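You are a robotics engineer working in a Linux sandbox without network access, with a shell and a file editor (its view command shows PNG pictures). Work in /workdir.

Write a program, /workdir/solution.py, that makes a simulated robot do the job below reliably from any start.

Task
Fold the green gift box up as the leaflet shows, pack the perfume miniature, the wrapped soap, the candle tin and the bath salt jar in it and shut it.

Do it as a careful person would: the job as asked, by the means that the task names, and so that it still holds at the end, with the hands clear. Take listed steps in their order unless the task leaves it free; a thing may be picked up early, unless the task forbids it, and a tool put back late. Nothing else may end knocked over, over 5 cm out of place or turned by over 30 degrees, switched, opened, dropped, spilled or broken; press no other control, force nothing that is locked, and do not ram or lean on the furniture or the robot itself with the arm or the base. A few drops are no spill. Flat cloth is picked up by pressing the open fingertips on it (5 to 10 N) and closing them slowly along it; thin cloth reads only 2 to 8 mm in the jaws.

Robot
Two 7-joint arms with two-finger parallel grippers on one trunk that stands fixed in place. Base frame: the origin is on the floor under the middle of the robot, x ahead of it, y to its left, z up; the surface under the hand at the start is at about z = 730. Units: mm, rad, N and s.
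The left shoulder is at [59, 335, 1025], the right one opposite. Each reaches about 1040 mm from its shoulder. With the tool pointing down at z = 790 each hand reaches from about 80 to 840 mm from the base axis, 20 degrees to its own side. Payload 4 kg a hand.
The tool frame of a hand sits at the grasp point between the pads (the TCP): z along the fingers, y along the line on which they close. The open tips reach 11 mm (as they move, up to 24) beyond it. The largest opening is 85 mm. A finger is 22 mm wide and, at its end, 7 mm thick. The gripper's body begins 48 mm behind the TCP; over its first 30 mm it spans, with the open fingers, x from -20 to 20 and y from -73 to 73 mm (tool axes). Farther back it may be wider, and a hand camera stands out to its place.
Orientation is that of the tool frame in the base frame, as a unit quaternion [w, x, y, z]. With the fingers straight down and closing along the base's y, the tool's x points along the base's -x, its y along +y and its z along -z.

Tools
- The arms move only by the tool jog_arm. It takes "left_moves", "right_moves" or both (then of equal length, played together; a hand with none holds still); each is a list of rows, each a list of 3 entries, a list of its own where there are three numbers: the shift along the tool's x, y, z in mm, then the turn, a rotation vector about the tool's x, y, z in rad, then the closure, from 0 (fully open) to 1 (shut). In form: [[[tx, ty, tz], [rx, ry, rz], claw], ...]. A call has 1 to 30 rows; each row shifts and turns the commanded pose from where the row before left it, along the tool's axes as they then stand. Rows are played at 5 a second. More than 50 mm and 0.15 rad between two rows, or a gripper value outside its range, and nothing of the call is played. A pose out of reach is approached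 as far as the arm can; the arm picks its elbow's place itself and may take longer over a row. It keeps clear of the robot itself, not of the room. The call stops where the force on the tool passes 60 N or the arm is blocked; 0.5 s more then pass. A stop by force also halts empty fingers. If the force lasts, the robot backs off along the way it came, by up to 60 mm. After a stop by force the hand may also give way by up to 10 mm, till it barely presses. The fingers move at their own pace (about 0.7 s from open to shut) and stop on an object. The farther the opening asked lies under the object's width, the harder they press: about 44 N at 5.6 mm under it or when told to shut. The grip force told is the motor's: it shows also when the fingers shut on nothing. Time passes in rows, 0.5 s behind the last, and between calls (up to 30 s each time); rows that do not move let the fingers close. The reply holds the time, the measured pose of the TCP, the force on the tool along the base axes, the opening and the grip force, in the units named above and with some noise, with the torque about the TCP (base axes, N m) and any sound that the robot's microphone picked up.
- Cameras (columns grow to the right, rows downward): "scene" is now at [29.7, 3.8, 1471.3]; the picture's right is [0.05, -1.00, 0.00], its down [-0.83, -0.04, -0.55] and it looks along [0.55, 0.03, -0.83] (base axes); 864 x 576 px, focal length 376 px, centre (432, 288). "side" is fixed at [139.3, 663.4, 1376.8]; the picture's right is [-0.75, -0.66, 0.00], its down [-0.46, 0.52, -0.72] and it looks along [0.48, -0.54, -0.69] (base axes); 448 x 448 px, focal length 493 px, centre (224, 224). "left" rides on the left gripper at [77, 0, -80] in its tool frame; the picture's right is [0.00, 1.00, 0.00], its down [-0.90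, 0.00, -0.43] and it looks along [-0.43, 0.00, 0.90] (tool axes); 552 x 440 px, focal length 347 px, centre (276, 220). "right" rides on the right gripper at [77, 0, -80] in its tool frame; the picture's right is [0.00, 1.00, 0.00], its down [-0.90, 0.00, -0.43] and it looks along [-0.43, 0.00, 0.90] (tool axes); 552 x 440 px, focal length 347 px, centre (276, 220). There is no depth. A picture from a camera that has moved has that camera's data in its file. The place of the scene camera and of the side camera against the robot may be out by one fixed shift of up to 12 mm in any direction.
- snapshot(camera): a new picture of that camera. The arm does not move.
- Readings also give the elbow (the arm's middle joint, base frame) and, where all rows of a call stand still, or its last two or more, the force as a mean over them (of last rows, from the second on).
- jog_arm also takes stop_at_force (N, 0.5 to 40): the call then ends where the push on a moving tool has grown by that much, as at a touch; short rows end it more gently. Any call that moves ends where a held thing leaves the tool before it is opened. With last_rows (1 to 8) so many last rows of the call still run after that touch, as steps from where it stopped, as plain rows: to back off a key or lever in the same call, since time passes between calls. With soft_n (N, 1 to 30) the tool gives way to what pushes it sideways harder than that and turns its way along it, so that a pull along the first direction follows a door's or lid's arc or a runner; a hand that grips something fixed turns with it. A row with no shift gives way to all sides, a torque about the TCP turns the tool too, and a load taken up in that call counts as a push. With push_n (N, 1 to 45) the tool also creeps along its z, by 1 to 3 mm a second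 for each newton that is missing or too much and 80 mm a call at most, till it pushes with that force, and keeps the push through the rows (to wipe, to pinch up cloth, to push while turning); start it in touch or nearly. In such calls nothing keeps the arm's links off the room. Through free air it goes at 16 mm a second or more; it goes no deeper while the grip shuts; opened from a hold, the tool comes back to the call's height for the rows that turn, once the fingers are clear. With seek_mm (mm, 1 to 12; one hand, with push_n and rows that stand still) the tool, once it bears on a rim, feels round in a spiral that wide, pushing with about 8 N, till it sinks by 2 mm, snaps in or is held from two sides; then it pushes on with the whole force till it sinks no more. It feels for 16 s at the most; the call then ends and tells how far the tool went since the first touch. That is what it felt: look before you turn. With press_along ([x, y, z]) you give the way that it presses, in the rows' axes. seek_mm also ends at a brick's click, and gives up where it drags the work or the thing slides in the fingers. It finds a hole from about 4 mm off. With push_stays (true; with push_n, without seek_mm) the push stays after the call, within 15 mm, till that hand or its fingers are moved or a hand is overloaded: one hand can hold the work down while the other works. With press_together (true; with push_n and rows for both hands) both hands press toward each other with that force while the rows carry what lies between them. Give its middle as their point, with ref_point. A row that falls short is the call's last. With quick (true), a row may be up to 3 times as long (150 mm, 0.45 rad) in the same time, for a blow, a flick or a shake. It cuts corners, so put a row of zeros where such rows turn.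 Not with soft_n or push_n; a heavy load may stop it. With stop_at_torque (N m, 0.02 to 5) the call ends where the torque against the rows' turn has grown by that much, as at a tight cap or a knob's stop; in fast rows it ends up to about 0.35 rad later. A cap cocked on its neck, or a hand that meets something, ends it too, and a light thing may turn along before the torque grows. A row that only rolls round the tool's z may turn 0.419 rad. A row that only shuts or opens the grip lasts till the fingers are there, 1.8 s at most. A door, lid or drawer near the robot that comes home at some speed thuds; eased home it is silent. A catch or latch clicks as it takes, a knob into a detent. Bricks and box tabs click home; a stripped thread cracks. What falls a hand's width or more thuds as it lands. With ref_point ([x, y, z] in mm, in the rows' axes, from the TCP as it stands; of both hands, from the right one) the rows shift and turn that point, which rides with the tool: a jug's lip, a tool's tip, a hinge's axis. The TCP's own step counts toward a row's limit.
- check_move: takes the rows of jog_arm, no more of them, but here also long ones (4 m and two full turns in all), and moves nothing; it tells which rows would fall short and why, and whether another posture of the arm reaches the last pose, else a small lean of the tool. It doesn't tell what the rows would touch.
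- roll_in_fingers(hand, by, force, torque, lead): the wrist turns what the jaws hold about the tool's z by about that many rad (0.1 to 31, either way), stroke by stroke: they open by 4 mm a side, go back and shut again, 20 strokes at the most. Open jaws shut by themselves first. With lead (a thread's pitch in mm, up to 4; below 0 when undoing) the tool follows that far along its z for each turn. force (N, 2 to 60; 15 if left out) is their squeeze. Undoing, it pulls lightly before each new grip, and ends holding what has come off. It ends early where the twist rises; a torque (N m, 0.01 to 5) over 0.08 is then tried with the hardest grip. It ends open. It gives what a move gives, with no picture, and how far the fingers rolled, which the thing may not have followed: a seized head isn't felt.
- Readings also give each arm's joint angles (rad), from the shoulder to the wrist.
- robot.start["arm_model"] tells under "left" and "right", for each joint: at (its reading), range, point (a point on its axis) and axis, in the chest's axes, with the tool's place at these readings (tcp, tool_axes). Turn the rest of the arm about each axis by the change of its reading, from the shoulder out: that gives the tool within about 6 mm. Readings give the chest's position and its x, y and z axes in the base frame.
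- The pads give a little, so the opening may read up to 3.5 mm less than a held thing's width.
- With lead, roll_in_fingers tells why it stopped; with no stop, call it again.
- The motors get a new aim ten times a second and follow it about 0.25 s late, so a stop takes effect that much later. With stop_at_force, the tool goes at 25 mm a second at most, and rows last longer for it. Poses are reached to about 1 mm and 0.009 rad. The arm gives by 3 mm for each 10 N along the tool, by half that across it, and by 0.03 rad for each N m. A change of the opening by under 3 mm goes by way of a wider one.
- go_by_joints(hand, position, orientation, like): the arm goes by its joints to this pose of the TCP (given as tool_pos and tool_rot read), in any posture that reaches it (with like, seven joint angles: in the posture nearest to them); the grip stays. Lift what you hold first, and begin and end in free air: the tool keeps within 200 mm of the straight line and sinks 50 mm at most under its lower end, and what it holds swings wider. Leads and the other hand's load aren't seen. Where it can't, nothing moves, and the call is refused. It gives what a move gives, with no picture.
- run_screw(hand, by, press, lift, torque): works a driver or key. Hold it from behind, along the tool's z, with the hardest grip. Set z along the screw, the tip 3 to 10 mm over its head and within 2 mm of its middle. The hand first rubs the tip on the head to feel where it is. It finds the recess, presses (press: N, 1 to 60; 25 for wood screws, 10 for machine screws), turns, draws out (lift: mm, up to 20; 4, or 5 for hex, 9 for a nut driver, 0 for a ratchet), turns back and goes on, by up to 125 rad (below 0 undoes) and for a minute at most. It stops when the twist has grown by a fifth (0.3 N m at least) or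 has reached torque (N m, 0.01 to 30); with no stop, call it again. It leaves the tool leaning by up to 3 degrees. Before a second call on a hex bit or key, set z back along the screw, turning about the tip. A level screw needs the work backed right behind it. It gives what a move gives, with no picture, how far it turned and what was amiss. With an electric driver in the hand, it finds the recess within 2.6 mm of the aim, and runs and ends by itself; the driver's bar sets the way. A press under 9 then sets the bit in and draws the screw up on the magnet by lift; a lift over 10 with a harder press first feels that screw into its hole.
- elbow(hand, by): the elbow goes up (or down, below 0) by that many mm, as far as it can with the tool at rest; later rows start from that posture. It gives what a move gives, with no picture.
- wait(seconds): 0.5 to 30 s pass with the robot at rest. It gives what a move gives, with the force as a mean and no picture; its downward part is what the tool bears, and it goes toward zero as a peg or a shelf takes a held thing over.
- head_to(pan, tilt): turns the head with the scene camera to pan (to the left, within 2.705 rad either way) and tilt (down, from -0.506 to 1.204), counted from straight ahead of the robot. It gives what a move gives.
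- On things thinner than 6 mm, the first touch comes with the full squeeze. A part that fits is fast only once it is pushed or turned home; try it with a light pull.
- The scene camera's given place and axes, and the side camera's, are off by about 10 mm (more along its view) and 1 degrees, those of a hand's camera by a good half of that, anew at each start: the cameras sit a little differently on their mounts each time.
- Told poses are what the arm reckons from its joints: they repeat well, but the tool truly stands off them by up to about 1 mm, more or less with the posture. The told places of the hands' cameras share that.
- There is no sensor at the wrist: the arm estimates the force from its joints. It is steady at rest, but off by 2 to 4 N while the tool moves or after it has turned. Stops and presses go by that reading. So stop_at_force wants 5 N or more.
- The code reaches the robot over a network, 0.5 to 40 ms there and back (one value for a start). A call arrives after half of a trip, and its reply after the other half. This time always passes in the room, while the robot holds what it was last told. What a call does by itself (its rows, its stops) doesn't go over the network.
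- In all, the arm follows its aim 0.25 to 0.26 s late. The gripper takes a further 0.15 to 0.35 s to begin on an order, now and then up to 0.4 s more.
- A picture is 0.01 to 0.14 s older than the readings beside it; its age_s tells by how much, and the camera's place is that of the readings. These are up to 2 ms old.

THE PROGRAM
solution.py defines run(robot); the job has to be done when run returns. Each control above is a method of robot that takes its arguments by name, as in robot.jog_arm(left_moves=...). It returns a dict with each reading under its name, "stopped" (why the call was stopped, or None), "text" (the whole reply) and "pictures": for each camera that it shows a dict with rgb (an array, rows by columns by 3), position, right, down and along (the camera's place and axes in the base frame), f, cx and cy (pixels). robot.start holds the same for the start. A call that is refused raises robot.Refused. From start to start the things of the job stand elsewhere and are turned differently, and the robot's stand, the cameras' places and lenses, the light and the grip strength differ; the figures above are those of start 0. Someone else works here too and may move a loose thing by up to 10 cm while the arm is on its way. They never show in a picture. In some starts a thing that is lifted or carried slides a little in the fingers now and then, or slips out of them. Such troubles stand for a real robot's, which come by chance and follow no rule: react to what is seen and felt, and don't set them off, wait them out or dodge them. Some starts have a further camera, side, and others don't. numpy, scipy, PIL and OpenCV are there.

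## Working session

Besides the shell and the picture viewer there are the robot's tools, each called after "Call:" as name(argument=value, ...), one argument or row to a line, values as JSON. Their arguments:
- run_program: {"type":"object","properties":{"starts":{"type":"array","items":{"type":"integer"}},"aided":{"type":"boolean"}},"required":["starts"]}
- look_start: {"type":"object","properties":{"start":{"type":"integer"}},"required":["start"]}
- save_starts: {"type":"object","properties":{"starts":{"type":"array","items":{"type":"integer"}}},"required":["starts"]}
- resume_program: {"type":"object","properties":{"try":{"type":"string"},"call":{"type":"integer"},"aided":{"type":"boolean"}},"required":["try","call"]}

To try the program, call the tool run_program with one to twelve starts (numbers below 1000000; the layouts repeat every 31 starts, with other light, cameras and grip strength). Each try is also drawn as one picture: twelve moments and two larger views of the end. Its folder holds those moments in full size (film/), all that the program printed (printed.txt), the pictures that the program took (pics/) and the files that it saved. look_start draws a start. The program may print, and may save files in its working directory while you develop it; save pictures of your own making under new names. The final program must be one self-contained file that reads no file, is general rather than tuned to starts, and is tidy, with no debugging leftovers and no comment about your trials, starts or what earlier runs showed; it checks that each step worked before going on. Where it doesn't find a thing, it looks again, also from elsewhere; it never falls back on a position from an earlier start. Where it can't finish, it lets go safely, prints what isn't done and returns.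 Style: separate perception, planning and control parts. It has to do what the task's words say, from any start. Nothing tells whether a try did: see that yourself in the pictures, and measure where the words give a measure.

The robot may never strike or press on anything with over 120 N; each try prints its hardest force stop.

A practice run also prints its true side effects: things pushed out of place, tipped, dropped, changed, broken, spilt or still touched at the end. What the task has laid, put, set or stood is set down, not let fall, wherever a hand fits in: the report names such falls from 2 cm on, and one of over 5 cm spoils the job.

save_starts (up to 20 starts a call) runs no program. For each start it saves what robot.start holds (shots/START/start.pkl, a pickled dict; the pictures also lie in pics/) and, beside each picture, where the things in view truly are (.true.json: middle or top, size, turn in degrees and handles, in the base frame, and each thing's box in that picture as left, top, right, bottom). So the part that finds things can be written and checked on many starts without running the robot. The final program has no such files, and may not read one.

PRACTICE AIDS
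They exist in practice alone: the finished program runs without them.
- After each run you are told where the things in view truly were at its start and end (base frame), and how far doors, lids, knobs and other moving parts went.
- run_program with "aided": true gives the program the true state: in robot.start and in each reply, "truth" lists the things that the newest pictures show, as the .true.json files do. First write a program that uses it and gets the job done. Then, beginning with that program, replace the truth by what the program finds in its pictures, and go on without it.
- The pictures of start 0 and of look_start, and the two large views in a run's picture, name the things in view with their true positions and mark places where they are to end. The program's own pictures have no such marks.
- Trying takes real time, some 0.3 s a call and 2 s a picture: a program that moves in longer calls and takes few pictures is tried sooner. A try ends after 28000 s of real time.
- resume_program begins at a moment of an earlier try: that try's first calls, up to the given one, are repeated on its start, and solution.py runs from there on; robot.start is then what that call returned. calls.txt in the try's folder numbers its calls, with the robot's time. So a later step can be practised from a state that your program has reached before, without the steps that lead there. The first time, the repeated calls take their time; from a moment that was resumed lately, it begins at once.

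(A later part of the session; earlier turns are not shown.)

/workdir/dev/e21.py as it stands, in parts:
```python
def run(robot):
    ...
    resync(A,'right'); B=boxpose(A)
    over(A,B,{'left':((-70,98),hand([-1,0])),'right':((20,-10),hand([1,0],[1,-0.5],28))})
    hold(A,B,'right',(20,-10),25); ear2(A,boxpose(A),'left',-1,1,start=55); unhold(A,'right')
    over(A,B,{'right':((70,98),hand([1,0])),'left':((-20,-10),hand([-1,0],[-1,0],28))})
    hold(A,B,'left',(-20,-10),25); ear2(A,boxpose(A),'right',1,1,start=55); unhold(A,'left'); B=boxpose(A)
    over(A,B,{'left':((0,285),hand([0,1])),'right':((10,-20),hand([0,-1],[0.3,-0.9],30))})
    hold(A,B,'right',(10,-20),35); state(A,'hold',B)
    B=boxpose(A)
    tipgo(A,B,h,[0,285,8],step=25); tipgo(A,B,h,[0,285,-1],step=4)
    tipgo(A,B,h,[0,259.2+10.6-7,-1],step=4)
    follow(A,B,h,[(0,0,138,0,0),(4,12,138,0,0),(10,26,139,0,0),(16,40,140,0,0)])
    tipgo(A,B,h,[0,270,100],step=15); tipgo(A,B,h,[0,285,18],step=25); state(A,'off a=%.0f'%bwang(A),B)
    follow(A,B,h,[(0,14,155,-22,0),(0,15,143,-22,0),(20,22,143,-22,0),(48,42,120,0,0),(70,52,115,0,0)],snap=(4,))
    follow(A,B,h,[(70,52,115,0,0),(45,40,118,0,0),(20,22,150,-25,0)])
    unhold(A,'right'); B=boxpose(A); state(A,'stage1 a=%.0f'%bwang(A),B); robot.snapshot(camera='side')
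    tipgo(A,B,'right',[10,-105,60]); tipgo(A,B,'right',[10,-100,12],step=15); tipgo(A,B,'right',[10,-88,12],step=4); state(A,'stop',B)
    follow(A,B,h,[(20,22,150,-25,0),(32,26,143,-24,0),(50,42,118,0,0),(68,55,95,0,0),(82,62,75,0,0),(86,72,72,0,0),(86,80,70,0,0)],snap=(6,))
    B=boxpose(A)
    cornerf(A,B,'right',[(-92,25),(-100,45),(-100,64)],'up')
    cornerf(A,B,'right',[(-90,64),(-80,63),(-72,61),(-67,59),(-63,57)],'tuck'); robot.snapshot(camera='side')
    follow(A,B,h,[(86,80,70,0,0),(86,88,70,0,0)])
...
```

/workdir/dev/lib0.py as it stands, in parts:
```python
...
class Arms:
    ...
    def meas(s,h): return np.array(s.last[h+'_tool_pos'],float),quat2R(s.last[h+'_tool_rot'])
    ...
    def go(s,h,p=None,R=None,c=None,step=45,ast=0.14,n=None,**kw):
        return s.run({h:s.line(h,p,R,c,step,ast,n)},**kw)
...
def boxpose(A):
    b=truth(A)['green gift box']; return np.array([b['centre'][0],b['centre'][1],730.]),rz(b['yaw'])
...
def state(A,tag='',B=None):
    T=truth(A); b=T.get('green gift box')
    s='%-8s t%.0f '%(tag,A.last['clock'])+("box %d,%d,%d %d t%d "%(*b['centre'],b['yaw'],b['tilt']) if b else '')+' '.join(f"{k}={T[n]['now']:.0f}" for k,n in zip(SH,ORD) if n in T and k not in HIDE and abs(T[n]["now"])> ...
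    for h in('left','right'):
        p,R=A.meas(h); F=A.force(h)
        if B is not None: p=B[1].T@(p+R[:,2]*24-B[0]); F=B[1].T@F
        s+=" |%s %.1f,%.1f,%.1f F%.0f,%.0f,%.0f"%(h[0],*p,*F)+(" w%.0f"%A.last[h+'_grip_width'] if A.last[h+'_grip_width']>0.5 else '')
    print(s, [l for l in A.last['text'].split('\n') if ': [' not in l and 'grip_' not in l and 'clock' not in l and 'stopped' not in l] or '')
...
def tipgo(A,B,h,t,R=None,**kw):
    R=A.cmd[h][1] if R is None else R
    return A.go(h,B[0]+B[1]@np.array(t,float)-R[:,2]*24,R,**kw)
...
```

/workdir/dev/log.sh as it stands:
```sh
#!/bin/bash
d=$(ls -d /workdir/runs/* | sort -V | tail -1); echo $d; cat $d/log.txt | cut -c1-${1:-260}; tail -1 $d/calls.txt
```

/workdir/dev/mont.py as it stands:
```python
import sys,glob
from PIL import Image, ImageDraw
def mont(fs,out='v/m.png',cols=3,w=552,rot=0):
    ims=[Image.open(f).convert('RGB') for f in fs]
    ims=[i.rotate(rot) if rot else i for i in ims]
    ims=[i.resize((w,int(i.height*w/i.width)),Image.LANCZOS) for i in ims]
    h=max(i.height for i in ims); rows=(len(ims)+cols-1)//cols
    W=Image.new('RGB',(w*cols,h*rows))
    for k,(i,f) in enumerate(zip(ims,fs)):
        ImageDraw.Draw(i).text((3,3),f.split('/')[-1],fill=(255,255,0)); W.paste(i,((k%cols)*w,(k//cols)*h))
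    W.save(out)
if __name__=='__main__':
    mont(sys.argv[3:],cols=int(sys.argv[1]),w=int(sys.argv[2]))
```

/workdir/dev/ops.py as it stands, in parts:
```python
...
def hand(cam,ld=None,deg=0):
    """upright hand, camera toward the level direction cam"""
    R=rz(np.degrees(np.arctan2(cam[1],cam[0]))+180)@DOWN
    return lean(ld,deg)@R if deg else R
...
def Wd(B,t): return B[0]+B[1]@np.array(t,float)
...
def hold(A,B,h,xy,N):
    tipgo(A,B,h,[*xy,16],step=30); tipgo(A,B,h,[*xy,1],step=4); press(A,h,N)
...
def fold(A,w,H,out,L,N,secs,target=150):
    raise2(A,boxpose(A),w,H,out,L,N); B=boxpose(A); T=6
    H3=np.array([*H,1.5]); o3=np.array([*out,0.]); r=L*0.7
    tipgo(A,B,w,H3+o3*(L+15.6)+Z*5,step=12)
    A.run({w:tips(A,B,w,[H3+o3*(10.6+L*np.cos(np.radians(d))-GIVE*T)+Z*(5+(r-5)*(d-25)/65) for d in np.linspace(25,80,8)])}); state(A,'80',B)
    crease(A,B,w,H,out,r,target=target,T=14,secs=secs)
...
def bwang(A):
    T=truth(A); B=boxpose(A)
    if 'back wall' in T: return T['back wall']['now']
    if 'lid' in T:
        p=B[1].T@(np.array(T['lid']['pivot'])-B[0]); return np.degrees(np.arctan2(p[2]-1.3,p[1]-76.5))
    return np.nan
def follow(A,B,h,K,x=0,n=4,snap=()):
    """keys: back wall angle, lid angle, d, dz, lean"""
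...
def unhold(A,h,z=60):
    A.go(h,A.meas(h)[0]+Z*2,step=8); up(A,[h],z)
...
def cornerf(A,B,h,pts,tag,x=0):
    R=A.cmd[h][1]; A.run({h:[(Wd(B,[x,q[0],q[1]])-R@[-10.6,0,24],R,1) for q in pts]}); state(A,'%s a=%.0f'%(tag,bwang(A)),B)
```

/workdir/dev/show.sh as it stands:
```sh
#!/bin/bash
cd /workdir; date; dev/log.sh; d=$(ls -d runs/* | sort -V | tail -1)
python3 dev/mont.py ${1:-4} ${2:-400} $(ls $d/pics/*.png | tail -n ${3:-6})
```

```bash
cd /workdir; dev/show.sh 4 340 7
```

```text
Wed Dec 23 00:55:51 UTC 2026
/workdir/runs/036_start22
held     t360 box 406,174,732 -76 t0 Lbe=78 Rbe=75 Fl=97 |l -1.0,267.0,23.4 F-2,7,1 |r -4.1,171.4,7.5 F4,-5,35 
rest     t362 box 406,174,732 -76 t0 Lbe=78 Rbe=75 Fl=52 |l -0.9,288.3,22.7 F-3,2,1 |r -4.1,171.5,7.6 F4,-5,34 
ear      t389 box 403,171,731 -76 t0 Lbe=167 Rbe=75 WT=88 |l -77.1,51.0,17.0 F-0,2,1 |r 20.0,-12.0,7.4 F1,-0,24 
rest     t391 box 403,171,731 -76 t0 Lbe=97 Rbe=75 WT=88 |l -77.0,97.0,13.8 F-2,1,0 |r 20.1,-11.9,7.4 F0,-1,25 
ear      t410 box 402,171,731 -76 t0 Lbe=97 Rbe=162 WT=88 |l -20.4,-11.6,7.0 F-1,0,26 |r 76.2,51.0,16.7 F-2,3,0 
rest     t412 box 402,171,731 -76 t0 Lbe=97 Rbe=94 WT=88 |l -20.4,-11.6,7.0 F-1,0,27 |r 75.9,97.0,13.4 F-3,1,-1 
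hold     t430 box 402,171,731 -76 t0 Lbe=97 Rbe=94 WT=88 Fl=51 |l -1.2,283.3,111.3 F-2,1,1 |r 9.0,-19.8,8.1 F1,-3,34 
4/12/138 a=1 t436 box 402,171,731 -76 t0 Rbe=94 WT=88 Fl=17 |l -1.0,257.8,42.7 F-1,2,0 |r 9.0,-19.8,8.1 F1,-3,34 
10/26/139 a=0 t437 box 402,171,731 -76 t0 Rbe=94 WT=88 Fl=17 |l -1.3,236.9,89.8 F-3,2,1 |r 9.0,-19.8,8.1 F1,-2,35 
16/40/140 a=0 t438 box 402,171,731 -76 t0 Lbe=97 Rbe=94 WT=88 |l -0.7,202.1,128.8 F-3,1,2 |r 9.0,-19.8,8.1 F0,-2,35 
off a=0  t442 box 402,171,731 -76 t0 Rbe=94 WT=88 Fl=17 |l -0.9,284.1,18.5 F-3,0,-1 |r 9.0,-19.8,8.1 F1,-1,34 
0/15/143 a=1 t443 box 402,171,731 -76 t0 Rbe=94 WT=88 Fl=17 |l -1.3,263.2,16.2 F-2,1,1 |r 9.0,-19.7,8.1 F1,-2,35 
20/22/143 a=0 t444 box 402,171,731 -76 t0 Rbe=94 WT=88 Fl=17 |l -1.0,229.1,88.1 F-2,2,1 |r 9.0,-19.7,8.1 F2,-2,35 
48/42/120 a=0 t446 box 402,171,731 -76 t0 Lbe=97 Rbe=94 WT=88 |l -0.3,113.8,150.6 F-1,2,1 |r 8.9,-19.6,8.2 F2,-1,35 
70/52/115 a=0 t448 box 402,171,731 -76 t0 Lbe=97 Rbe=94 WT=88 |l 0.2,39.8,137.1 F-3,1,-0 |r 8.9,-19.6,8.2 F1,-1,35 
45/40/118 a=0 t449 box 402,171,731 -76 t0 Lbe=97 Rbe=94 WT=88 |l 0.0,125.5,146.4 F-2,1,0 |r 8.9,-19.6,8.2 F0,-1,35 
20/22/150 a=0 t451 box 402,172,731 -76 t0 Rbe=94 WT=88 Fl=17 |l -0.5,234.6,89.3 F-1,2,1 |r 8.9,-19.6,8.2 F1,-0,34 
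stage1 a=1 t453 box 402,171,731 -76 t0 Rbe=94 WT=88 Fl=17 |l -0.5,235.8,89.3 F-1,2,1 |r 9.0,-19.8,61.2 F0,1,-1 
stop     t457 box 402,171,731 -76 t0 WT=88 Fl=17 |l -0.6,235.6,89.3 F-2,2,2 |r 9.3,-88.7,12.9 F-1,0,0 
32/26/143 a=1 t459 box 402,171,731 -76 t0 WT=88 Fl=17 |l -0.4,197.0,118.4 F-2,1,0 |r 9.3,-88.6,12.9 F-1,-1,-0 
50/42/118 a=0 t460 box 402,171,731 -76 t0 Lbe=97 Rbe=94 WT=88 |l -0.1,108.8,149.7 F-2,3,2 |r 9.3,-88.7,12.9 F-0,-0,-0 
68/55/95 a=0 t462 box 402,171,731 -76 t0 Lbe=97 Rbe=94 WT=88 |l -0.0,50.7,117.6 F-3,1,2 |r 9.3,-88.6,12.9 F-0,-1,0 
82/62/75 a=0 t463 box 402,171,731 -76 t0 Lbe=97 Rbe=94 WT=88 |l 0.1,33.0,85.4 F-2,1,2 |r 9.3,-88.6,12.9 F0,1,-0 
86/72/72 a=0 t464 box 402,171,731 -76 t0 Lbe=97 Rbe=94 WT=88 |l -0.5,23.3,68.9 F-2,-0,1 |r 9.3,-88.6,13.0 F-1,1,-1 
86/80/70 a=0 t466 box 402,171,731 -76 t0 Lbe=97 Rbe=94 WT=88 |l -0.3,21.7,59.7 F-2,2,-1 |r 9.3,-88.6,13.0 F-0,0,-1 
up a=0   t468 box 402,171,731 -76 t0 Lbe=97 Rbe=94 WT=88 |l -0.3,21.7,59.5 F-2,3,0 |r -1.1,-110.8,60.2 F-0,-0,0 
tuck a=0 t469 box 402,171,731 -76 t0 Lbe=97 Rbe=94 WT=88 |l -0.3,21.8,59.6 F-1,2,2 |r -1.0,-73.3,54.0 F-2,-0,0 
86/88/70 a=0 t470 box 402,171,731 -76 t0 Lbe=97 Rbe=94 WT=88 |l -0.4,20.0,49.7 F-2,1,2 |r -1.1,-73.6,54.1 F-2,0,-2 
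out a=0  t472 box 402,171,731 -76 t0 Lbe=97 Rbe=94 WT=88 |l -0.5,20.1,49.8 F-2,2,-0 |r -1.6,-120.4,56.9 F0,1,-0 
90/90/80 a=0 t473 box 402,171,731 -76 t0 Lbe=97 Rbe=94 WT=88 |l 0.0,7.0,40.0 F-2,4,1 |r -1.6,-120.2,56.8 F0,0,0 
92/90/100 a=0 t474 box 402,171,731 -76 t0 Lbe=97 Rbe=94 WT=88 |l -0.1,-14.0,31.3 F-3,1,0 |r -1.6,-120.2,56.8 F-0,-0,0 
held a=0 t480 box 402,171,731 -76 t0 Lbe=97 Rbe=94 WT=88 |l -0.1,-13.8,31.4 F-3,2,1 |r -1.6,-120.2,56.8 F0,-0,0 
off a=0  t481 box 402,171,731 -76 t0 Lbe=97 Rbe=94 WT=88 |l 0.1,-14.3,33.8 F-2,2,-0 |r -1.6,-120.1,56.8 F0,0,0 
off a=0  t482 box 402,171,731 -76 t0 Lbe=97 Rbe=94 WT=88 |l -0.5,-13.2,44.1 F-2,1,2 |r -1.6,-120.2,56.8 F-0,-1,1 
off a=0  t483 box 402,171,731 -76 t0 Lbe=97 Rbe=94 WT=88 |l -0.3,-13.5,54.4 F-1,1,1 |r -1.6,-120.2,56.8 F-1,-0,1 
off a=0  t486 box 402,171,731 -76 t0 Lbe=97 Rbe=94 WT=88 |l -0.2,-14.2,144.4 F-3,1,0 |r -1.6,-120.2,56.8 F-0,1,-1 
wait a=0 t491 box 402,171,731 -76 t0 Lbe=97 Rbe=94 WT=88 |l -0.3,-14.3,144.0 F-2,1,1 |r -1.6,-120.2,56.8 F-1,1,-1 
wait a=0 t497 box 402,171,731 -76 t0 Lbe=97 Rbe=94 WT=88 |l -0.3,-14.3,144.0 F-1,2,1 |r -1.6,-120.2,56.8 F-2,0,-1 
306 497.1 s snapshot
```

View /workdir/v/m.png

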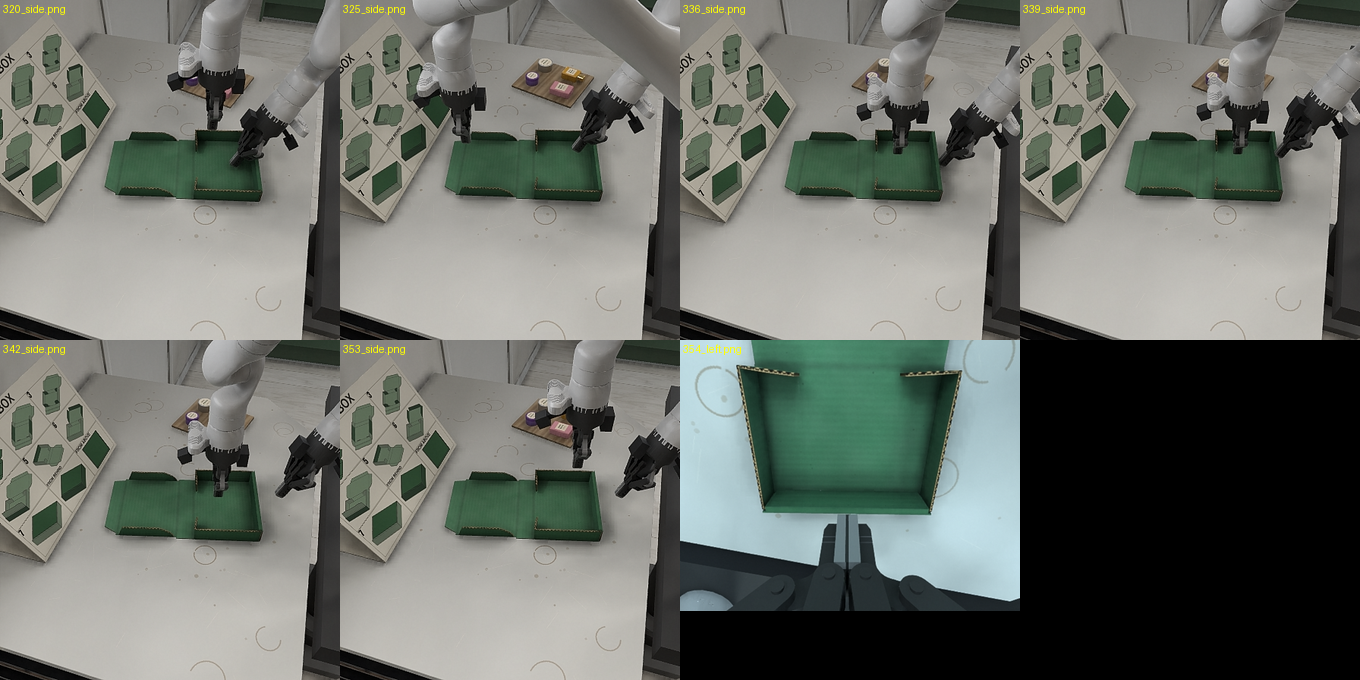

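```bash
cd /workdir; grep -n -E " (42[5-9]|43[0-3])\.[0-9] s" runs/036_start22/calls.txt; python3 - <<'E'
s=open('dev/e21.py').read()
a=s.index("    H3=np.array"); b=s.index("    tipgo(A,B,h,[0,285,8]")
s=s[:a]+"    hold(A,B,'right',(10,-20),35); B=boxpose(A)\n"+s[b:]
s=s.replace("tipgo(A,B,h,[0,285,8],step=25); tipgo(A,B,h,[0,285,-1],step=4)","tipgo(A,B,h,[0,300,100]); tipgo(A,B,h,[0,300,8],step=25); tipgo(A,B,h,[0,300,-1],step=4)")
s=s.replace("tipgo(A,B,h,[0,270,100],step=15); tipgo(A,B,h,[0,285,18],step=25)","tipgo(A,B,h,[0,280,100],step=15); tipgo(A,B,h,[0,300,18],step=25)")
s=s.replace("(0,14,155,-22,0)","(0,14,165,-22,0)")
open('dev/e22.py','w').write(s)
E
cat dev/lib0.py dev/ops.py dev/e22.py > solution.py
```

```text
257:257 425.7 s jog_arm
258:258 427.0 s jog_arm
259:259 428.3 s jog_arm
260:260 429.2 s jog_arm
261:261 430.0 s jog_arm
262:262 431.5 s jog_arm
263:263 432.6 s jog_arm
```

Call:
resume_program(
  try="runs/036_start22",
  call=257,
  aided=true,
)

```text
start 22: the program ran to its end; ended at 500 s after 53 calls; force stops 0; side effects: coffret lid is still touched; picture: runs/037_start22/film.png
truly, at the start (base frame, mm): green gift box middle [383.0, 244.0, 731.0], turned -58.0 degrees; perfume miniature middle [448.0, -196.0, 749.0], turned 75.0 degrees; green gift box inside top [384.0, 245.0, 733.0], turned -58.0 degrees; wrapped soap middle [470.0, -114.0, 749.0], turned 79.0 degrees; candle tin middle [544.0, -222.0, 750.0], turned 75.0 degrees; bath salt jar middle [566.0, -141.0, 751.0], turned 75.0 degrees; goods board middle [505.0, -168.0, 734.0], turned 75.0 degrees; green gift box lid middle [541.0, 342.0, 731.0], turned to 0.0 degrees (shut 90.0, open 0.0); green gift box right lid wing middle [599.0,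 254.0, 731.0], turned to 0.0 degrees (shut 90.0, open 0.0); green gift box back wall middle [464.0, 295.0, 731.0], turned to -0.0 degrees (shut 90.0, open 0.0); green gift box right back ear middle [525.0, 196.0, 731.0], turned to 0.0 degrees (shut 90.0, open 0.0); green gift box lid flap middle [614.0, 388.0, 731.0], turned to 0.0 degrees (shut 90.0, open 0.0); green gift box left lid wing middle [487.0, 434.0, 731.0], turned to 0.0 degrees (shut 90.0, open 0.0); green gift box left back ear middle [403.0, 392.0, 731.0], turned to 0.0 degrees (shut 90.0, open 0.0); green gift box right side middle [444.0, 146.0, 731.0], turned to 0.0 degrees (shut 90.0, open 0.0); gift box leaflet middle [848.0, 229.0, 863.0], turned -90.0 degrees
truly, at the end (base frame, mm): green gift box middle [321.0, 149.0, 731.0], turned -76.0 degrees; perfume miniature middle [448.0, -196.0, 749.0], turned 75.0 degrees; green gift box inside top [322.0, 149.0, 733.0], turned -76.0 degrees; wrapped soap middle [470.0, -114.0, 749.0], turned 79.0 degrees; candle tin middle [544.0, -222.0, 750.0], turned 75.0 degrees; bath salt jar middle [566.0, -141.0, 751.0], turned 75.0 degrees; green gift box lid flap middle [368.0, 160.0, 887.0], turned to 40.3 degrees (shut 90.0, open 0.0); green gift box inner wall middle [242.0, 129.0, 773.0], turned to 60.7 degrees (shut 90.0, open 0.0); green gift box wall top middle [224.0, 125.0, 765.0], turned to 51.1 degrees (shut 90.0, open 0.0); green gift box front wall middle [235.0, 128.0, 747.0], turned to 51.6 degrees (shut 90.0, open 0.0); green gift box lid middle [405.0, 169.0, 813.0], turned to 87.8 degrees (shut 90.0, open 0.0); green gift box left front ear middle [228.0, 204.0, 753.0], turned to 81.0 degrees (shut 90.0, open 0.0); green gift box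 right side middle [344.0, 53.0, 751.0], turned to 82.6 degrees (shut 90.0, open 0.0); green gift box left side middle [297.0, 245.0, 751.0], turned to 82.6 degrees (shut 90.0, open 0.0); green gift box right lid wing middle [413.0, 77.0, 811.0], turned to 91.2 degrees (shut 90.0, open 0.0); green gift box left lid wing middle [369.0, 255.0, 811.0], turned to 89.8 degrees (shut 90.0, open 0.0)
truly, parts that move: green gift box lid turns from 90 (shut) to 0 (open) degrees: 0 at the start, 0 to 133.1 on the way, 87.8 at the end; green gift box right lid wing turns from 90 (shut) to 0 (open) degrees: 0 at the start, 0 to 124.5 on the way, 91.2 at the end; green gift box back wall turns from 90 (shut) to 0 (open) degrees: -0 at the start, -0.2 to 41.3 on the way, 30.6 at the end; green gift box right back ear turns from 90 (shut) to 0 (open) degrees: 0 at the start, 0 to 172 on the way, 103.5 at the end; green gift box lid flap turns from 90 (shut) to 0 (open) degrees: 0 at the start, 0 to 97.3 on the way, 40.3 at the end; green gift box left lid wing turns from 90 (shut) to 0 (open) degrees: 0 at the start, 0 to 122.6 on the way, 89.8 at the end; green gift box left back ear turns from 90 (shut) to 0 (open) degrees: 0 at the start, 0 to 172 on the way, 172 at the end; green gift box right side turns from 90 (shut) to 0 (open) degrees: 0 at the start, 0 to 88.9 on the way, 82.6 at the end
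```

```bash
cd /workdir; sed -i 's/cut -c1-${1:-260}/cut -c1-${1:-200}/' dev/log.sh; dev/show.sh 4 340 7
```

```text
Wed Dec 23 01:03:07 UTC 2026
/workdir/runs/037_start22
4/12/138 a=6 t439 box 402,171,731 -76 t0 Rbe=94 WT=88 Lid=10 Fl=75 |l -0.0,264.7,43.9 F-2,11,2 |r 8.8,-19.6,8.1 F1,-2,34 
10/26/139 a=10 t440 box 402,171,731 -76 t0 Rbe=94 WT=88 Lid=26 Fl=56 |l -0.3,242.2,91.6 F-2,9,4 |r 8.8,-19.7,8.0 F1,-2,34 
16/40/140 a=12 t442 box 402,171,731 -76 t0 Rbe=94 WT=88 Lid=45 Fl=52 |l 0.6,203.5,127.3 F-1,4,1 |r 8.8,-19.7,8.1 F1,-2,34 
off a=0  t445 box 402,171,731 -76 t0 Lbe=97 Rbe=94 WT=88 Lid=14 Fl=51 |l 0.6,300.8,18.5 F-3,-0,2 |r 8.7,-19.7,8.1 F1,-1,36 
0/15/143 a=-0 t446 box 402,171,731 -76 t0 Rbe=94 WT=88 Lid=13 Fl=84 |l 0.9,266.6,17.3 F-1,7,2 |r 8.7,-19.7,8.1 F1,-2,35 
20/22/143 a=7 t448 box 402,171,731 -76 t0 Rbe=94 WT=88 Lid=37 Fl=54 |l 0.6,230.9,87.7 F-4,4,2 |r 8.7,-19.7,8.1 F0,-2,34 
48/42/120 a=12 t450 box 402,172,731 -76 t0 Rbe=94 WT=88 Lid=83 Fl=51 |l 0.6,114.2,149.5 F-2,2,1 |r 8.6,-19.6,8.1 F0,-2,34 
70/52/115 a=17 t451 box 402,172,731 -76 t0 Rbe=149 WT=88 Lid=105 Fl=51 |l 1.0,41.3,136.0 F-3,2,2 |r 8.6,-19.6,8.1 F2,-1,35 
45/40/118 a=3 t453 box 402,172,731 -76 t0 Rbe=94 WT=88 Lid=86 Fl=51 |l 1.3,126.3,146.7 F-2,2,2 |r 8.6,-19.5,8.0 F2,-1,35 
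20/22/150 a=2 t455 box 402,172,731 -76 t0 Rbe=94 WT=88 Lid=48 Fl=51 |l 1.4,235.6,89.8 F-2,2,1 |r 8.5,-19.5,8.1 F1,-2,34 
stage1 a=3 t457 box 402,171,731 -76 t0 Rbe=94 WT=88 Lid=48 Fl=51 |l 1.1,236.0,89.2 F-2,3,1 |r 8.8,-19.8,60.6 F-1,1,0 
stop     t461 box 402,171,731 -76 t0 WT=88 Lid=48 Fl=51 |l 1.1,236.0,89.2 F-2,2,1 |r 9.9,-87.5,12.6 F-0,-0,-0 
32/26/143 a=6 t462 box 402,171,731 -76 t0 WT=88 Lid=55 Fl=51 |l 0.1,197.8,118.8 F-3,1,2 |r 9.9,-87.6,12.7 F-0,0,0 
50/42/118 a=10 t464 box 402,171,736 -77 t3 WT=88 Lid=84 Fl=51 |l -0.1,110.0,149.4 F-2,2,2 |r 9.9,-87.9,12.7 F0,2,-1 
68/55/95 a=19 t465 box 401,170,732 -76 t0 WT=88 Lid=106 Fl=51 |l 0.0,51.8,117.5 F-2,3,1 |r 9.9,-87.9,12.8 F-1,-2,-0 
82/62/75 a=15 t466 box 402,170,731 -76 t0 Lbe=170 Rbe=169 WT=88 Lid=127 Fl=51 |l 0.7,32.9,84.2 F-2,3,1 |r 9.9,-87.6,12.7 F-0,-0,-1 
86/72/72 a=22 t468 box 402,170,731 -76 t0 Lbe=172 Rbe=172 WT=88 Lid=130 Fl=51 |l 0.6,24.4,68.9 F-2,3,4 |r 9.9,-87.6,12.8 F-1,-1,-1 
86/80/70 a=28 t469 box 402,170,731 -76 t0 Lbe=172 Rbe=172 WT=88 Lid=130 Fl=51 |l 0.7,22.8,59.9 F-2,0,10 |r 9.9,-87.7,12.7 F-1,-1,-1 
up a=28  t470 box 402,170,731 -76 t0 Lbe=172 Rbe=172 WT=88 Lid=130 Fl=51 |l -0.3,23.0,59.4 F-2,-0,9 |r -0.7,-109.5,59.9 F-1,0,0 
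tuck a=29 t472 box 402,170,731 -76 t0 Lbe=172 Rbe=172 WT=88 Lid=130 Fl=51 |l -0.3,23.0,58.9 F-2,1,7 |r -0.5,-72.2,52.4 F0,-1,-1 
86/88/70 a=31 t473 box 402,170,731 -76 t0 Lbe=172 WT=88 Lid=130 Fl=51 |l -0.1,20.7,55.0 F-4,1,19 |r -0.5,-72.4,52.6 F0,-1,0 
out a=32 t474 box 402,170,731 -76 t0 WT=87 Lid=130 Fl=51 |l 0.3,20.4,53.9 F-5,-1,15 |r -0.1,-119.2,55.8 F0,0,-1 
90/90/80 a=35 t476 box 400,168,731 -76 t0 WT=83 Lid=130 Fl=51 |l 1.8,15.5,50.8 F-5,11,28 |r -0.3,-119.0,55.4 F1,-0,-0 
92/90/100 a=38 t477 box 389,163,731 -76 t0 WT=78 Lid=130 Fl=51 |l 4.3,1.5,47.3 F-4,17,37 |r -0.4,-119.0,55.5 F0,1,0 
held a=41 t483 box 381,162,731 -76 t0 WT=61 Lid=133 Fl=49 |l 2.7,-9.7,37.9 F-2,4,21 |r -0.3,-119.0,55.5 F-1,-0,0 
off a=40 t484 box 381,162,731 -76 t0 WT=59 Lid=133 Fl=52 |l 2.8,-9.1,39.1 F-2,-1,5 |r -0.4,-118.9,55.4 F-1,-1,0 
off a=35 t485 box 378,162,731 -76 t0 WT=54 Lid=131 Fl=41 |l 2.7,-8.4,49.3 F-1,3,2 |r -0.3,-118.8,55.4 F-1,-0,-1 
off a=31 t487 box 374,161,731 -76 t0 Rbe=171 WT=51 Lid=129 Fl=40 |l 3.1,-8.1,59.2 F-2,2,2 |r -0.4,-118.9,55.4 F-0,0,-0 
off a=23 t489 box 321,149,731 -76 t0 Rbe=104 WT=51 Lid=88 Fl=40 |l 2.8,-8.9,149.0 F-2,1,0 |r -0.4,-118.9,55.4 F-1,1,0 
wait a=23 t495 box 321,149,731 -76 t0 Rbe=104 WT=51 Lid=88 Fl=40 |l 2.7,-9.1,148.7 F-2,1,1 |r -0.3,-118.8,55.4 F-2,-0,0 
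wait a=23 t500 box 321,149,731 -76 t0 Rbe=104 WT=51 Lid=88 Fl=40 |l 2.7,-9.1,148.7 F-2,2,1 |r -0.4,-118.9,55.4 F-3,0,-1 
310 500.3 s snapshot
```

View /workdir/v/m.png

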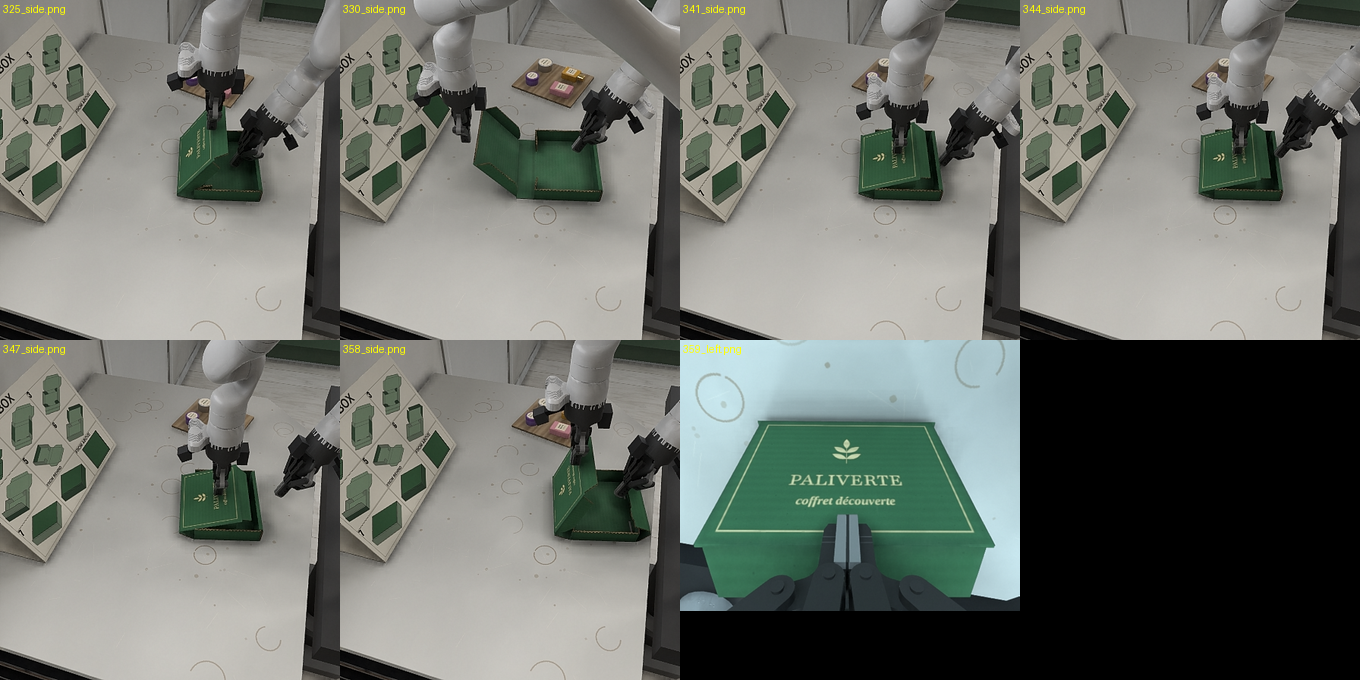

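```bash
cd /workdir; cat >> dev/ops.py <<'E'
def corner(A,B,h,pts,ln,tag,x=0):
    P=[]
    for q in pts:
        R=B[1]@hand([0,1],[0,1],(q[2] if len(q)>2 else ln)+1e-6); P.append((Wd(B,[x,q[0],q[1]])-R@[-10.6,0,24],R,1))
    A.run({h:P}); p,R=A.meas(h); c=B[1].T@(p+R@[-10.6,0,24]-B[0]); state(A,'%s a=%.0f c%.1f,%.1f'%(tag,bwang(A),c[1],c[2]),B)
E
cat > dev/e23.py <<'E'
def fold_pt(a): return np.array([76.5+38*np.cos(np.radians(a)),1.5+38*np.sin(np.radians(a))])
def run(robot):
    HIDE.update(['Ls','Rs','Lfe','Rfe','FW','IW','BW','Lw','Rw'])
    A=Arms(robot); A.claw={'left':1,'right':1}
    robot.snapshot(camera='side'); A.last=robot.wait(seconds=0.5); B=boxpose(A); h='left'
    hold(A,B,'right',(10,-20),35); B=boxpose(A)
    tipgo(A,B,h,[0,300,100]); tipgo(A,B,h,[0,300,8],step=25); tipgo(A,B,h,[0,300,-1],step=4)
    tipgo(A,B,h,[0,259.2+10.6-7,-1],step=4)
    follow(A,B,h,[(0,0,138,0,0),(4,12,138,0,0),(9,28,139,0,0),(12,46,140,0,0)])
    tipgo(A,B,h,[0,280,100],step=15); tipgo(A,B,h,[0,300,16],step=25)
    follow(A,B,h,[(0,14,165,-22,0),(0,15,143,-22,0),(8,38,143,-22,8),(10,62,121,0,20),(9,83,105,0,20),(3,89,50,0,20),(0,88,10,0,20)])
    corner(A,B,h,[(114,8),(112,8)],20,'in')
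    for aa in ((4,8,12,16),(21,26,31,36),(42,48,54,60)):
        corner(A,B,h,[fold_pt(a)+[-2.5,np.interp(a,[0,8,30,50,60],[6.5,8,8,-3,-7])] for a in aa],20,str(aa[-1]))
    robot.snapshot(camera='side'); A.last=robot.wait(seconds=2)
    corner(A,B,h,[(100,26),(110,18),(125,12),(160,12)],20,'off')
    unhold(A,'right'); B=boxpose(A); state(A,'stage1 a=%.0f'%bwang(A),B)
    tipgo(A,B,'right',[10,-105,60]); tipgo(A,B,'right',[10,-100,8],step=15); tipgo(A,B,'right',[10,-87,8],step=4); state(A,'stop',B)
    corner(A,B,h,[(140,9),(122,9),(113,9),(109,9)],16,'re')
    for aa in ((28,34,40,46),(52,58,64,70),(77,84,91,98)):
        corner(A,B,h,[fold_pt(a)+[-6,-np.interp(a,[22,45,90],[7,8,12])] for a in aa],16,str(aa[-1]))
    A.last=robot.wait(seconds=4); robot.snapshot(camera='side')
    corner(A,B,h,[(80,27),(92,26),(105,24),(120,24)],16,'off'); B=boxpose(A)
    follow(A,B,h,[(30,54,20,0,16),(45,54,40,0,10),(62,56,40,0,5),(80,60,40,0,0),(86,66,60,0,0),(86,74,70,0,0),(86,80,70,0,0)],snap=(6,))
    B=boxpose(A)
    cornerf(A,B,'right',[(-92,25),(-100,45),(-100,64)],'up')
    cornerf(A,B,'right',[(-90,64),(-80,63),(-72,61),(-67,59),(-63,57)],'tuck'); robot.snapshot(camera='side')
    follow(A,B,h,[(86,80,70,0,0),(86,88,70,0,0)])
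    cornerf(A,B,'right',[(-70,57),(-85,57),(-110,60)],'out'); robot.snapshot(camera='side')
    follow(A,B,h,[(86,88,70,0,0),(90,89,80,-1,0),(92,89,100,-3,0)])
    A.last=robot.wait(seconds=5); state(A,'held a=%.0f'%bwang(A),B)
    A.go(h,A.meas(h)[0]+Z*1,step=3); state(A,'off a=%.0f'%bwang(A),B)
    for _ in range(2): A.go(h,A.cmd[h][0]+Z*10,step=3); state(A,'off a=%.0f'%bwang(A),B)
    A.go(h,A.cmd[h][0]+Z*120,step=10); state(A,'off a=%.0f'%bwang(A),B)
    for _ in range(2): A.last=robot.wait(seconds=5); state(A,'wait a=%.0f'%bwang(A),B)
    robot.snapshot(camera='side'); robot.snapshot(camera='left')
E
cat dev/lib0.py dev/ops.py dev/e23.py > solution.py
```

```text
(no output)
```

Call:
resume_program(
  try="runs/036_start22",
  call=257,
  aided=true,
)

```text
start 22: the program ran to its end; ended at 521 s after 65 calls; force stops 0; side effects: coffret flap is still touched; picture: runs/038_start22/film.png
truly, at the start (base frame, mm): green gift box middle [383.0, 244.0, 731.0], turned -58.0 degrees; perfume miniature middle [448.0, -196.0, 749.0], turned 75.0 degrees; green gift box inside top [384.0, 245.0, 733.0], turned -58.0 degrees; wrapped soap middle [470.0, -114.0, 749.0], turned 79.0 degrees; candle tin middle [544.0, -222.0, 750.0], turned 75.0 degrees; bath salt jar middle [566.0, -141.0, 751.0], turned 75.0 degrees; goods board middle [505.0, -168.0, 734.0], turned 75.0 degrees; green gift box lid middle [541.0, 342.0, 731.0], turned to 0.0 degrees (shut 90.0, open 0.0); green gift box right lid wing middle [599.0, 254.0, 731.0], turned to 0.0 degrees (shut 90.0, open 0.0); green gift box back wall middle [464.0, 295.0, 731.0], turned to -0.0 degrees (shut 90.0, open 0.0); green gift box right back ear middle [525.0, 196.0, 731.0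], turned to 0.0 degrees (shut 90.0, open 0.0); green gift box lid flap middle [614.0, 388.0, 731.0], turned to 0.0 degrees (shut 90.0, open 0.0); green gift box left lid wing middle [487.0, 434.0, 731.0], turned to 0.0 degrees (shut 90.0, open 0.0); green gift box left back ear middle [403.0, 392.0, 731.0], turned to 0.0 degrees (shut 90.0, open 0.0); green gift box right side middle [444.0, 146.0, 731.0], turned to 0.0 degrees (shut 90.0, open 0.0); gift box leaflet middle [848.0, 229.0, 863.0], turned -90.0 degrees
truly, at the end (base frame, mm): green gift box middle [356.0, 157.0, 731.0], turned -75.0 degrees; perfume miniature middle [448.0, -196.0, 749.0], turned 75.0 degrees; green gift box inside top [357.0, 158.0, 733.0], turned -75.0 degrees; wrapped soap middle [470.0, -114.0, 749.0], turned 79.0 degrees; candle tin middle [544.0, -222.0, 750.0], turned 75.0 degrees; bath salt jar middle [566.0, -141.0, 751.0], turned 75.0 degrees; green gift box lid flap middle [387.0, 166.0, 906.0], turned to 22.8 degrees (shut 90.0, open 0.0); green gift box wall top middle [285.0, 139.0, 770.0], turned to 87.5 degrees (shut 90.0, open 0.0); green gift box front wall middle [281.0, 138.0, 751.0], turned to 89.2 degrees (shut 90.0, open 0.0); green gift box inner wall middle [288.0, 140.0, 751.0], turned to 91.4 degrees (shut 90.0, open 0.0); green gift box lid middle [423.0, 175.0, 830.0], turned to 55.3 degrees (shut 90.0, open 0.0); green gift box left side middle [331.0, 251.0, 751.0], turned to 88.8 degrees (shut 90.0, open 0.0); green gift box right side middle [381.0, 64.0, 751.0], turned to 88.9 degrees (shut 90.0, open 0.0); green gift box left lid wing middle [386.0, 261.0, 827.0], turned to 89.7 degrees (shut 90.0, open 0.0); green gift box right lid wing middle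 [433.0, 83.0, 827.0], turned to 91.0 degrees (shut 90.0, open 0.0); green gift box back wall middle [440.0, 180.0, 748.0], turned to 57.0 degrees (shut 90.0, open 0.0)
truly, parts that move: green gift box lid turns from 90 (shut) to 0 (open) degrees: 0 at the start, 0 to 87.6 on the way, 55.3 at the end; green gift box right lid wing turns from 90 (shut) to 0 (open) degrees: 0 at the start, 0 to 91.1 on the way, 91 at the end; green gift box back wall turns from 90 (shut) to 0 (open) degrees: -0 at the start, -0 to 91 on the way, 57 at the end; green gift box right back ear turns from 90 (shut) to 0 (open) degrees: 0 at the start, 0 to 96.4 on the way, 91.4 at the end; green gift box lid flap turns from 90 (shut) to 0 (open) degrees: 0 at the start, 0 to 90.2 on the way, 22.8 at the end; green gift box left lid wing turns from 90 (shut) to 0 (open) degrees: 0 at the start, 0 to 89.8 on the way, 89.7 at the end; green gift box left back ear turns from 90 (shut) to 0 (open) degrees: 0 at the start, 0 to 96.8 on the way, 96.7 at the end; green gift box right side turns from 90 (shut) to 0 (open) degrees: 0 at the start, 0 to 88.9 on the way, 88.9 at the end
```

```bash
cd /workdir; dev/show.sh 4 340 7
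```

```text
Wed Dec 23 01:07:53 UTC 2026
/workdir/runs/038_start22
4/12/138 a=6 t439 box 402,171,731 -76 t0 Rbe=94 WT=88 Lid=10 Fl=75 |l 0.2,264.5,44.1 F-1,10,3 |r 8.9,-19.6,8.1 F2,-2,34 
9/28/139 a=9 t440 box 402,171,731 -76 t0 Rbe=94 WT=88 Lid=28 Fl=56 |l -0.2,240.7,92.9 F-1,7,4 |r 8.9,-19.7,8.1 F2,-2,34 
12/46/140 a=10 t442 box 402,171,731 -76 t0 Rbe=94 WT=88 Lid=49 Fl=52 |l 0.4,200.7,127.3 F-4,3,-0 |r 8.9,-19.7,8.1 F1,-2,34 
0/15/143 a=-0 t446 box 402,172,731 -76 t0 Rbe=94 WT=88 Lid=15 Fl=83 |l 0.9,265.4,16.3 F-1,6,2 |r 8.8,-19.7,8.1 F1,-1,35 
8/38/143 a=9 t447 box 402,172,731 -76 t0 Rbe=94 WT=88 Lid=37 Fl=52 |l 0.6,226.1,85.0 F-4,0,0 |r 8.8,-19.7,8.1 F0,-2,34 
10/62/121 a=13 t448 box 402,172,731 -76 t0 Rbe=94 WT=88 Lid=59 Fl=51 |l 0.5,163.2,119.5 F-3,3,0 |r 8.8,-19.7,8.1 F1,-1,35 
9/83/105 a=10 t450 box 402,172,731 -76 t0 Rbe=94 WT=88 Lid=81 Fl=51 |l 0.8,122.2,108.8 F-1,2,3 |r 8.7,-19.7,8.1 F0,-2,34 
3/89/50 a=7 t451 box 402,172,731 -76 t0 Lbe=97 WT=88 Lid=84 Fl=51 |l -0.0,126.1,49.4 F-3,3,2 |r 8.7,-19.6,8.1 F2,-2,35 
0/88/10 a=6 t453 box 402,172,731 -76 t0 Lbe=97 Rbe=94 WT=88 Lid=84 |l 0.8,128.2,8.0 F-2,2,0 |r 8.7,-19.6,8.1 F1,-2,34 
in a=6 c116.4,8.3 t454 box 402,172,731 -76 t0 Lbe=97 Rbe=94 WT=88 Lid=86 |l 0.3,126.4,4.8 F-0,6,1 |r 8.7,-19.6,8.1 F2,-2,34 
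16 a=17 c115.0,19.0 t456 box 402,172,731 -76 t0 Lbe=97 Rbe=94 WT=88 Lid=76 |l -0.1,125.0,15.5 F-1,4,-3 |r 8.6,-19.6,8.1 F1,-2,34 
36 a=31 c110.3,28.5 t457 box 402,172,731 -76 t0 Lbe=97 Rbe=94 WT=88 Lid=65 |l -0.8,120.3,25.0 F-2,7,-0 |r 8.6,-19.6,8.1 F1,-2,34 
60 a=38 c104.4,32.0 t458 box 402,172,731 -76 t0 Lbe=97 Rbe=96 WT=88 Lid=80 |l -0.6,114.5,28.6 F-2,14,5 |r 8.8,-19.8,7.7 F1,-3,35 
off a=19 c161.9,12.2 t462 box 402,172,731 -76 t0 Rbe=94 WT=88 Lid=50 |l 0.8,171.9,8.6 F-2,1,0 |r 8.7,-20.0,7.8 F1,-3,36 
stage1 a=19 t465 box 401,171,732 -76 t0 WT=88 Lid=50 Fl=52 |l 0.9,173.1,8.3 F-3,-0,1 |r 8.4,-19.5,60.4 F1,-0,-0 
stop     t469 box 402,171,731 -76 t0 Rbe=94 WT=88 Lid=50 Fl=52 |l 0.9,173.1,8.3 F-1,2,1 |r 9.5,-87.7,8.2 F-2,0,-1 
re a=26 c110.2,9.0 t471 box 400,171,732 -76 t0 Lbe=97 Rbe=94 WT=88 Lid=71 |l 0.2,120.4,6.0 F-2,2,0 |r 9.5,-87.7,8.4 F-1,-0,-1 
46 a=35 c101.7,21.4 t473 box 397,170,735 -76 t2 Lbe=97 Rbe=94 WT=88 Lid=60 |l -0.1,111.9,18.6 F-3,7,1 |r 8.9,-91.1,8.1 F1,-5,1 
70 a=64 c87.8,27.6 t474 box 397,170,732 -76 t0 Lbe=97 Rbe=94 WT=88 Lid=47 |l 0.1,98.0,24.8 F-3,5,1 |r 8.8,-91.4,8.2 F0,-5,2 
98 a=91 c71.8,28.7 t475 box 395,170,731 -76 t0 Lbe=97 Rbe=95 WT=88 Lid=48 Fl=51 |l -0.4,82.0,25.9 F-2,8,1 |r 8.9,-92.7,8.1 F0,-6,2 
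off a=49 c121.1,23.7 t481 box 401,171,731 -76 t0 Lbe=97 Rbe=94 WT=88 Lid=47 |l 1.1,131.3,20.7 F-2,1,1 |r 9.4,-87.5,8.6 F0,-1,-0 
45/54/40 a=50 t482 box 401,171,731 -76 t0 Lbe=97 Rbe=94 WT=88 Lid=47 Fl=51 |l 0.4,110.1,66.4 F-3,2,0 |r 9.5,-87.5,8.5 F-1,-1,0 
62/56/40 a=64 t484 box 400,171,732 -75 t0 Lbe=97 Rbe=94 WT=88 Lid=50 Fl=51 |l 0.2,88.7,70.4 F-2,1,1 |r 9.4,-87.9,8.5 F-1,-2,-0 
80/60/40 a=77 t485 box 400,172,731 -75 t0 Lbe=97 Rbe=94 WT=88 Lid=63 Fl=51 |l 0.1,64.9,65.8 F-2,3,1 |r 9.5,-87.8,8.6 F-1,-1,-1 
86/66/60 a=85 t486 box 400,172,731 -75 t0 Lbe=97 Rbe=94 WT=88 Lid=66 Fl=51 |l 0.6,38.6,69.3 F-2,2,2 |r 9.5,-87.7,8.6 F-0,-0,-1 
86/74/70 a=88 t488 box 400,172,731 -75 t0 Lbe=97 Rbe=94 WT=88 Lid=72 Fl=51 |l 0.3,25.9,64.6 F-2,2,-0 |r 9.5,-87.7,8.6 F-1,-0,-0 
86/80/70 a=87 t489 box 400,172,731 -75 t0 Lbe=97 Rbe=94 WT=88 Lid=78 Fl=51 |l 0.5,23.5,57.6 F-2,1,2 |r 9.5,-87.7,8.6 F-1,0,0 
up a=87  t490 box 400,172,731 -75 t0 Lbe=97 Rbe=94 WT=88 Lid=78 Fl=51 |l 2.0,24.4,57.9 F-2,1,3 |r -1.5,-110.0,59.3 F0,1,-1 
tuck a=86 t492 box 413,175,731 -75 t0 Rbe=91 WT=88 Lid=82 Fl=52 |l 2.0,24.3,57.6 F-2,2,2 |r -1.5,-73.0,52.8 F-1,-1,0 
86/88/70 a=87 t493 box 412,175,731 -75 t0 WT=88 Lid=87 Fl=47 |l 0.4,21.4,49.3 F-2,2,2 |r -1.4,-73.2,52.6 F-1,-1,0 
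out a=87 t494 box 412,175,731 -75 t0 WT=88 Lid=87 Fl=46 |l 0.4,21.4,49.1 F-2,1,2 |r -0.9,-119.9,56.1 F-1,1,1 
90/89/80 a=91 t496 box 408,174,731 -75 t0 WT=88 Lid=86 Fl=27 |l 0.5,10.4,45.0 F-4,5,10 |r -0.8,-119.7,55.6 F-1,0,-1 
92/89/100 a=91 t497 box 391,168,731 -75 t0 WT=88 Lid=88 Fl=8 |l 1.6,-9.0,43.1 F-1,8,15 |r -0.8,-119.7,55.7 F-1,0,-1 
held a=91 t503 box 391,168,731 -75 t0 WT=88 Lid=88 Fl=5 |l 1.6,-9.3,42.8 F-1,7,14 |r -0.8,-119.7,55.7 F-2,0,-0 
off a=91 t504 box 391,168,731 -75 t0 WT=88 Lid=87 Fl=16 |l 1.8,-9.2,44.2 F-2,-0,4 |r -0.8,-119.7,55.7 F-1,0,-1 
off a=88 t505 box 390,168,731 -75 t0 WT=88 Lid=83 Fl=21 |l 1.7,-7.8,54.2 F-2,1,2 |r -0.8,-119.6,55.7 F-1,-0,-1 
off a=86 t507 box 388,167,731 -75 t0 WT=88 Lid=79 Fl=21 |l 2.2,-8.0,63.8 F-1,0,0 |r -0.9,-119.6,55.6 F0,0,-1 
off a=57 t510 box 356,157,731 -75 t0 WT=88 Lid=55 Fl=22 |l 1.7,-8.4,184.1 F-2,1,0 |r -0.8,-119.7,55.7 F-1,-0,-1 
wait a=57 t515 box 356,157,731 -75 t0 WT=88 Lid=55 Fl=23 |l 1.7,-8.4,183.6 F-2,1,0 |r -0.8,-119.6,55.6 F0,1,-1 
wait a=57 t521 box 356,157,731 -75 t0 WT=88 Lid=55 Fl=23 |l 1.7,-8.4,183.6 F-2,1,-0 |r -0.8,-119.6,55.6 F1,0,-0 
322 520.8 s snapshot
```

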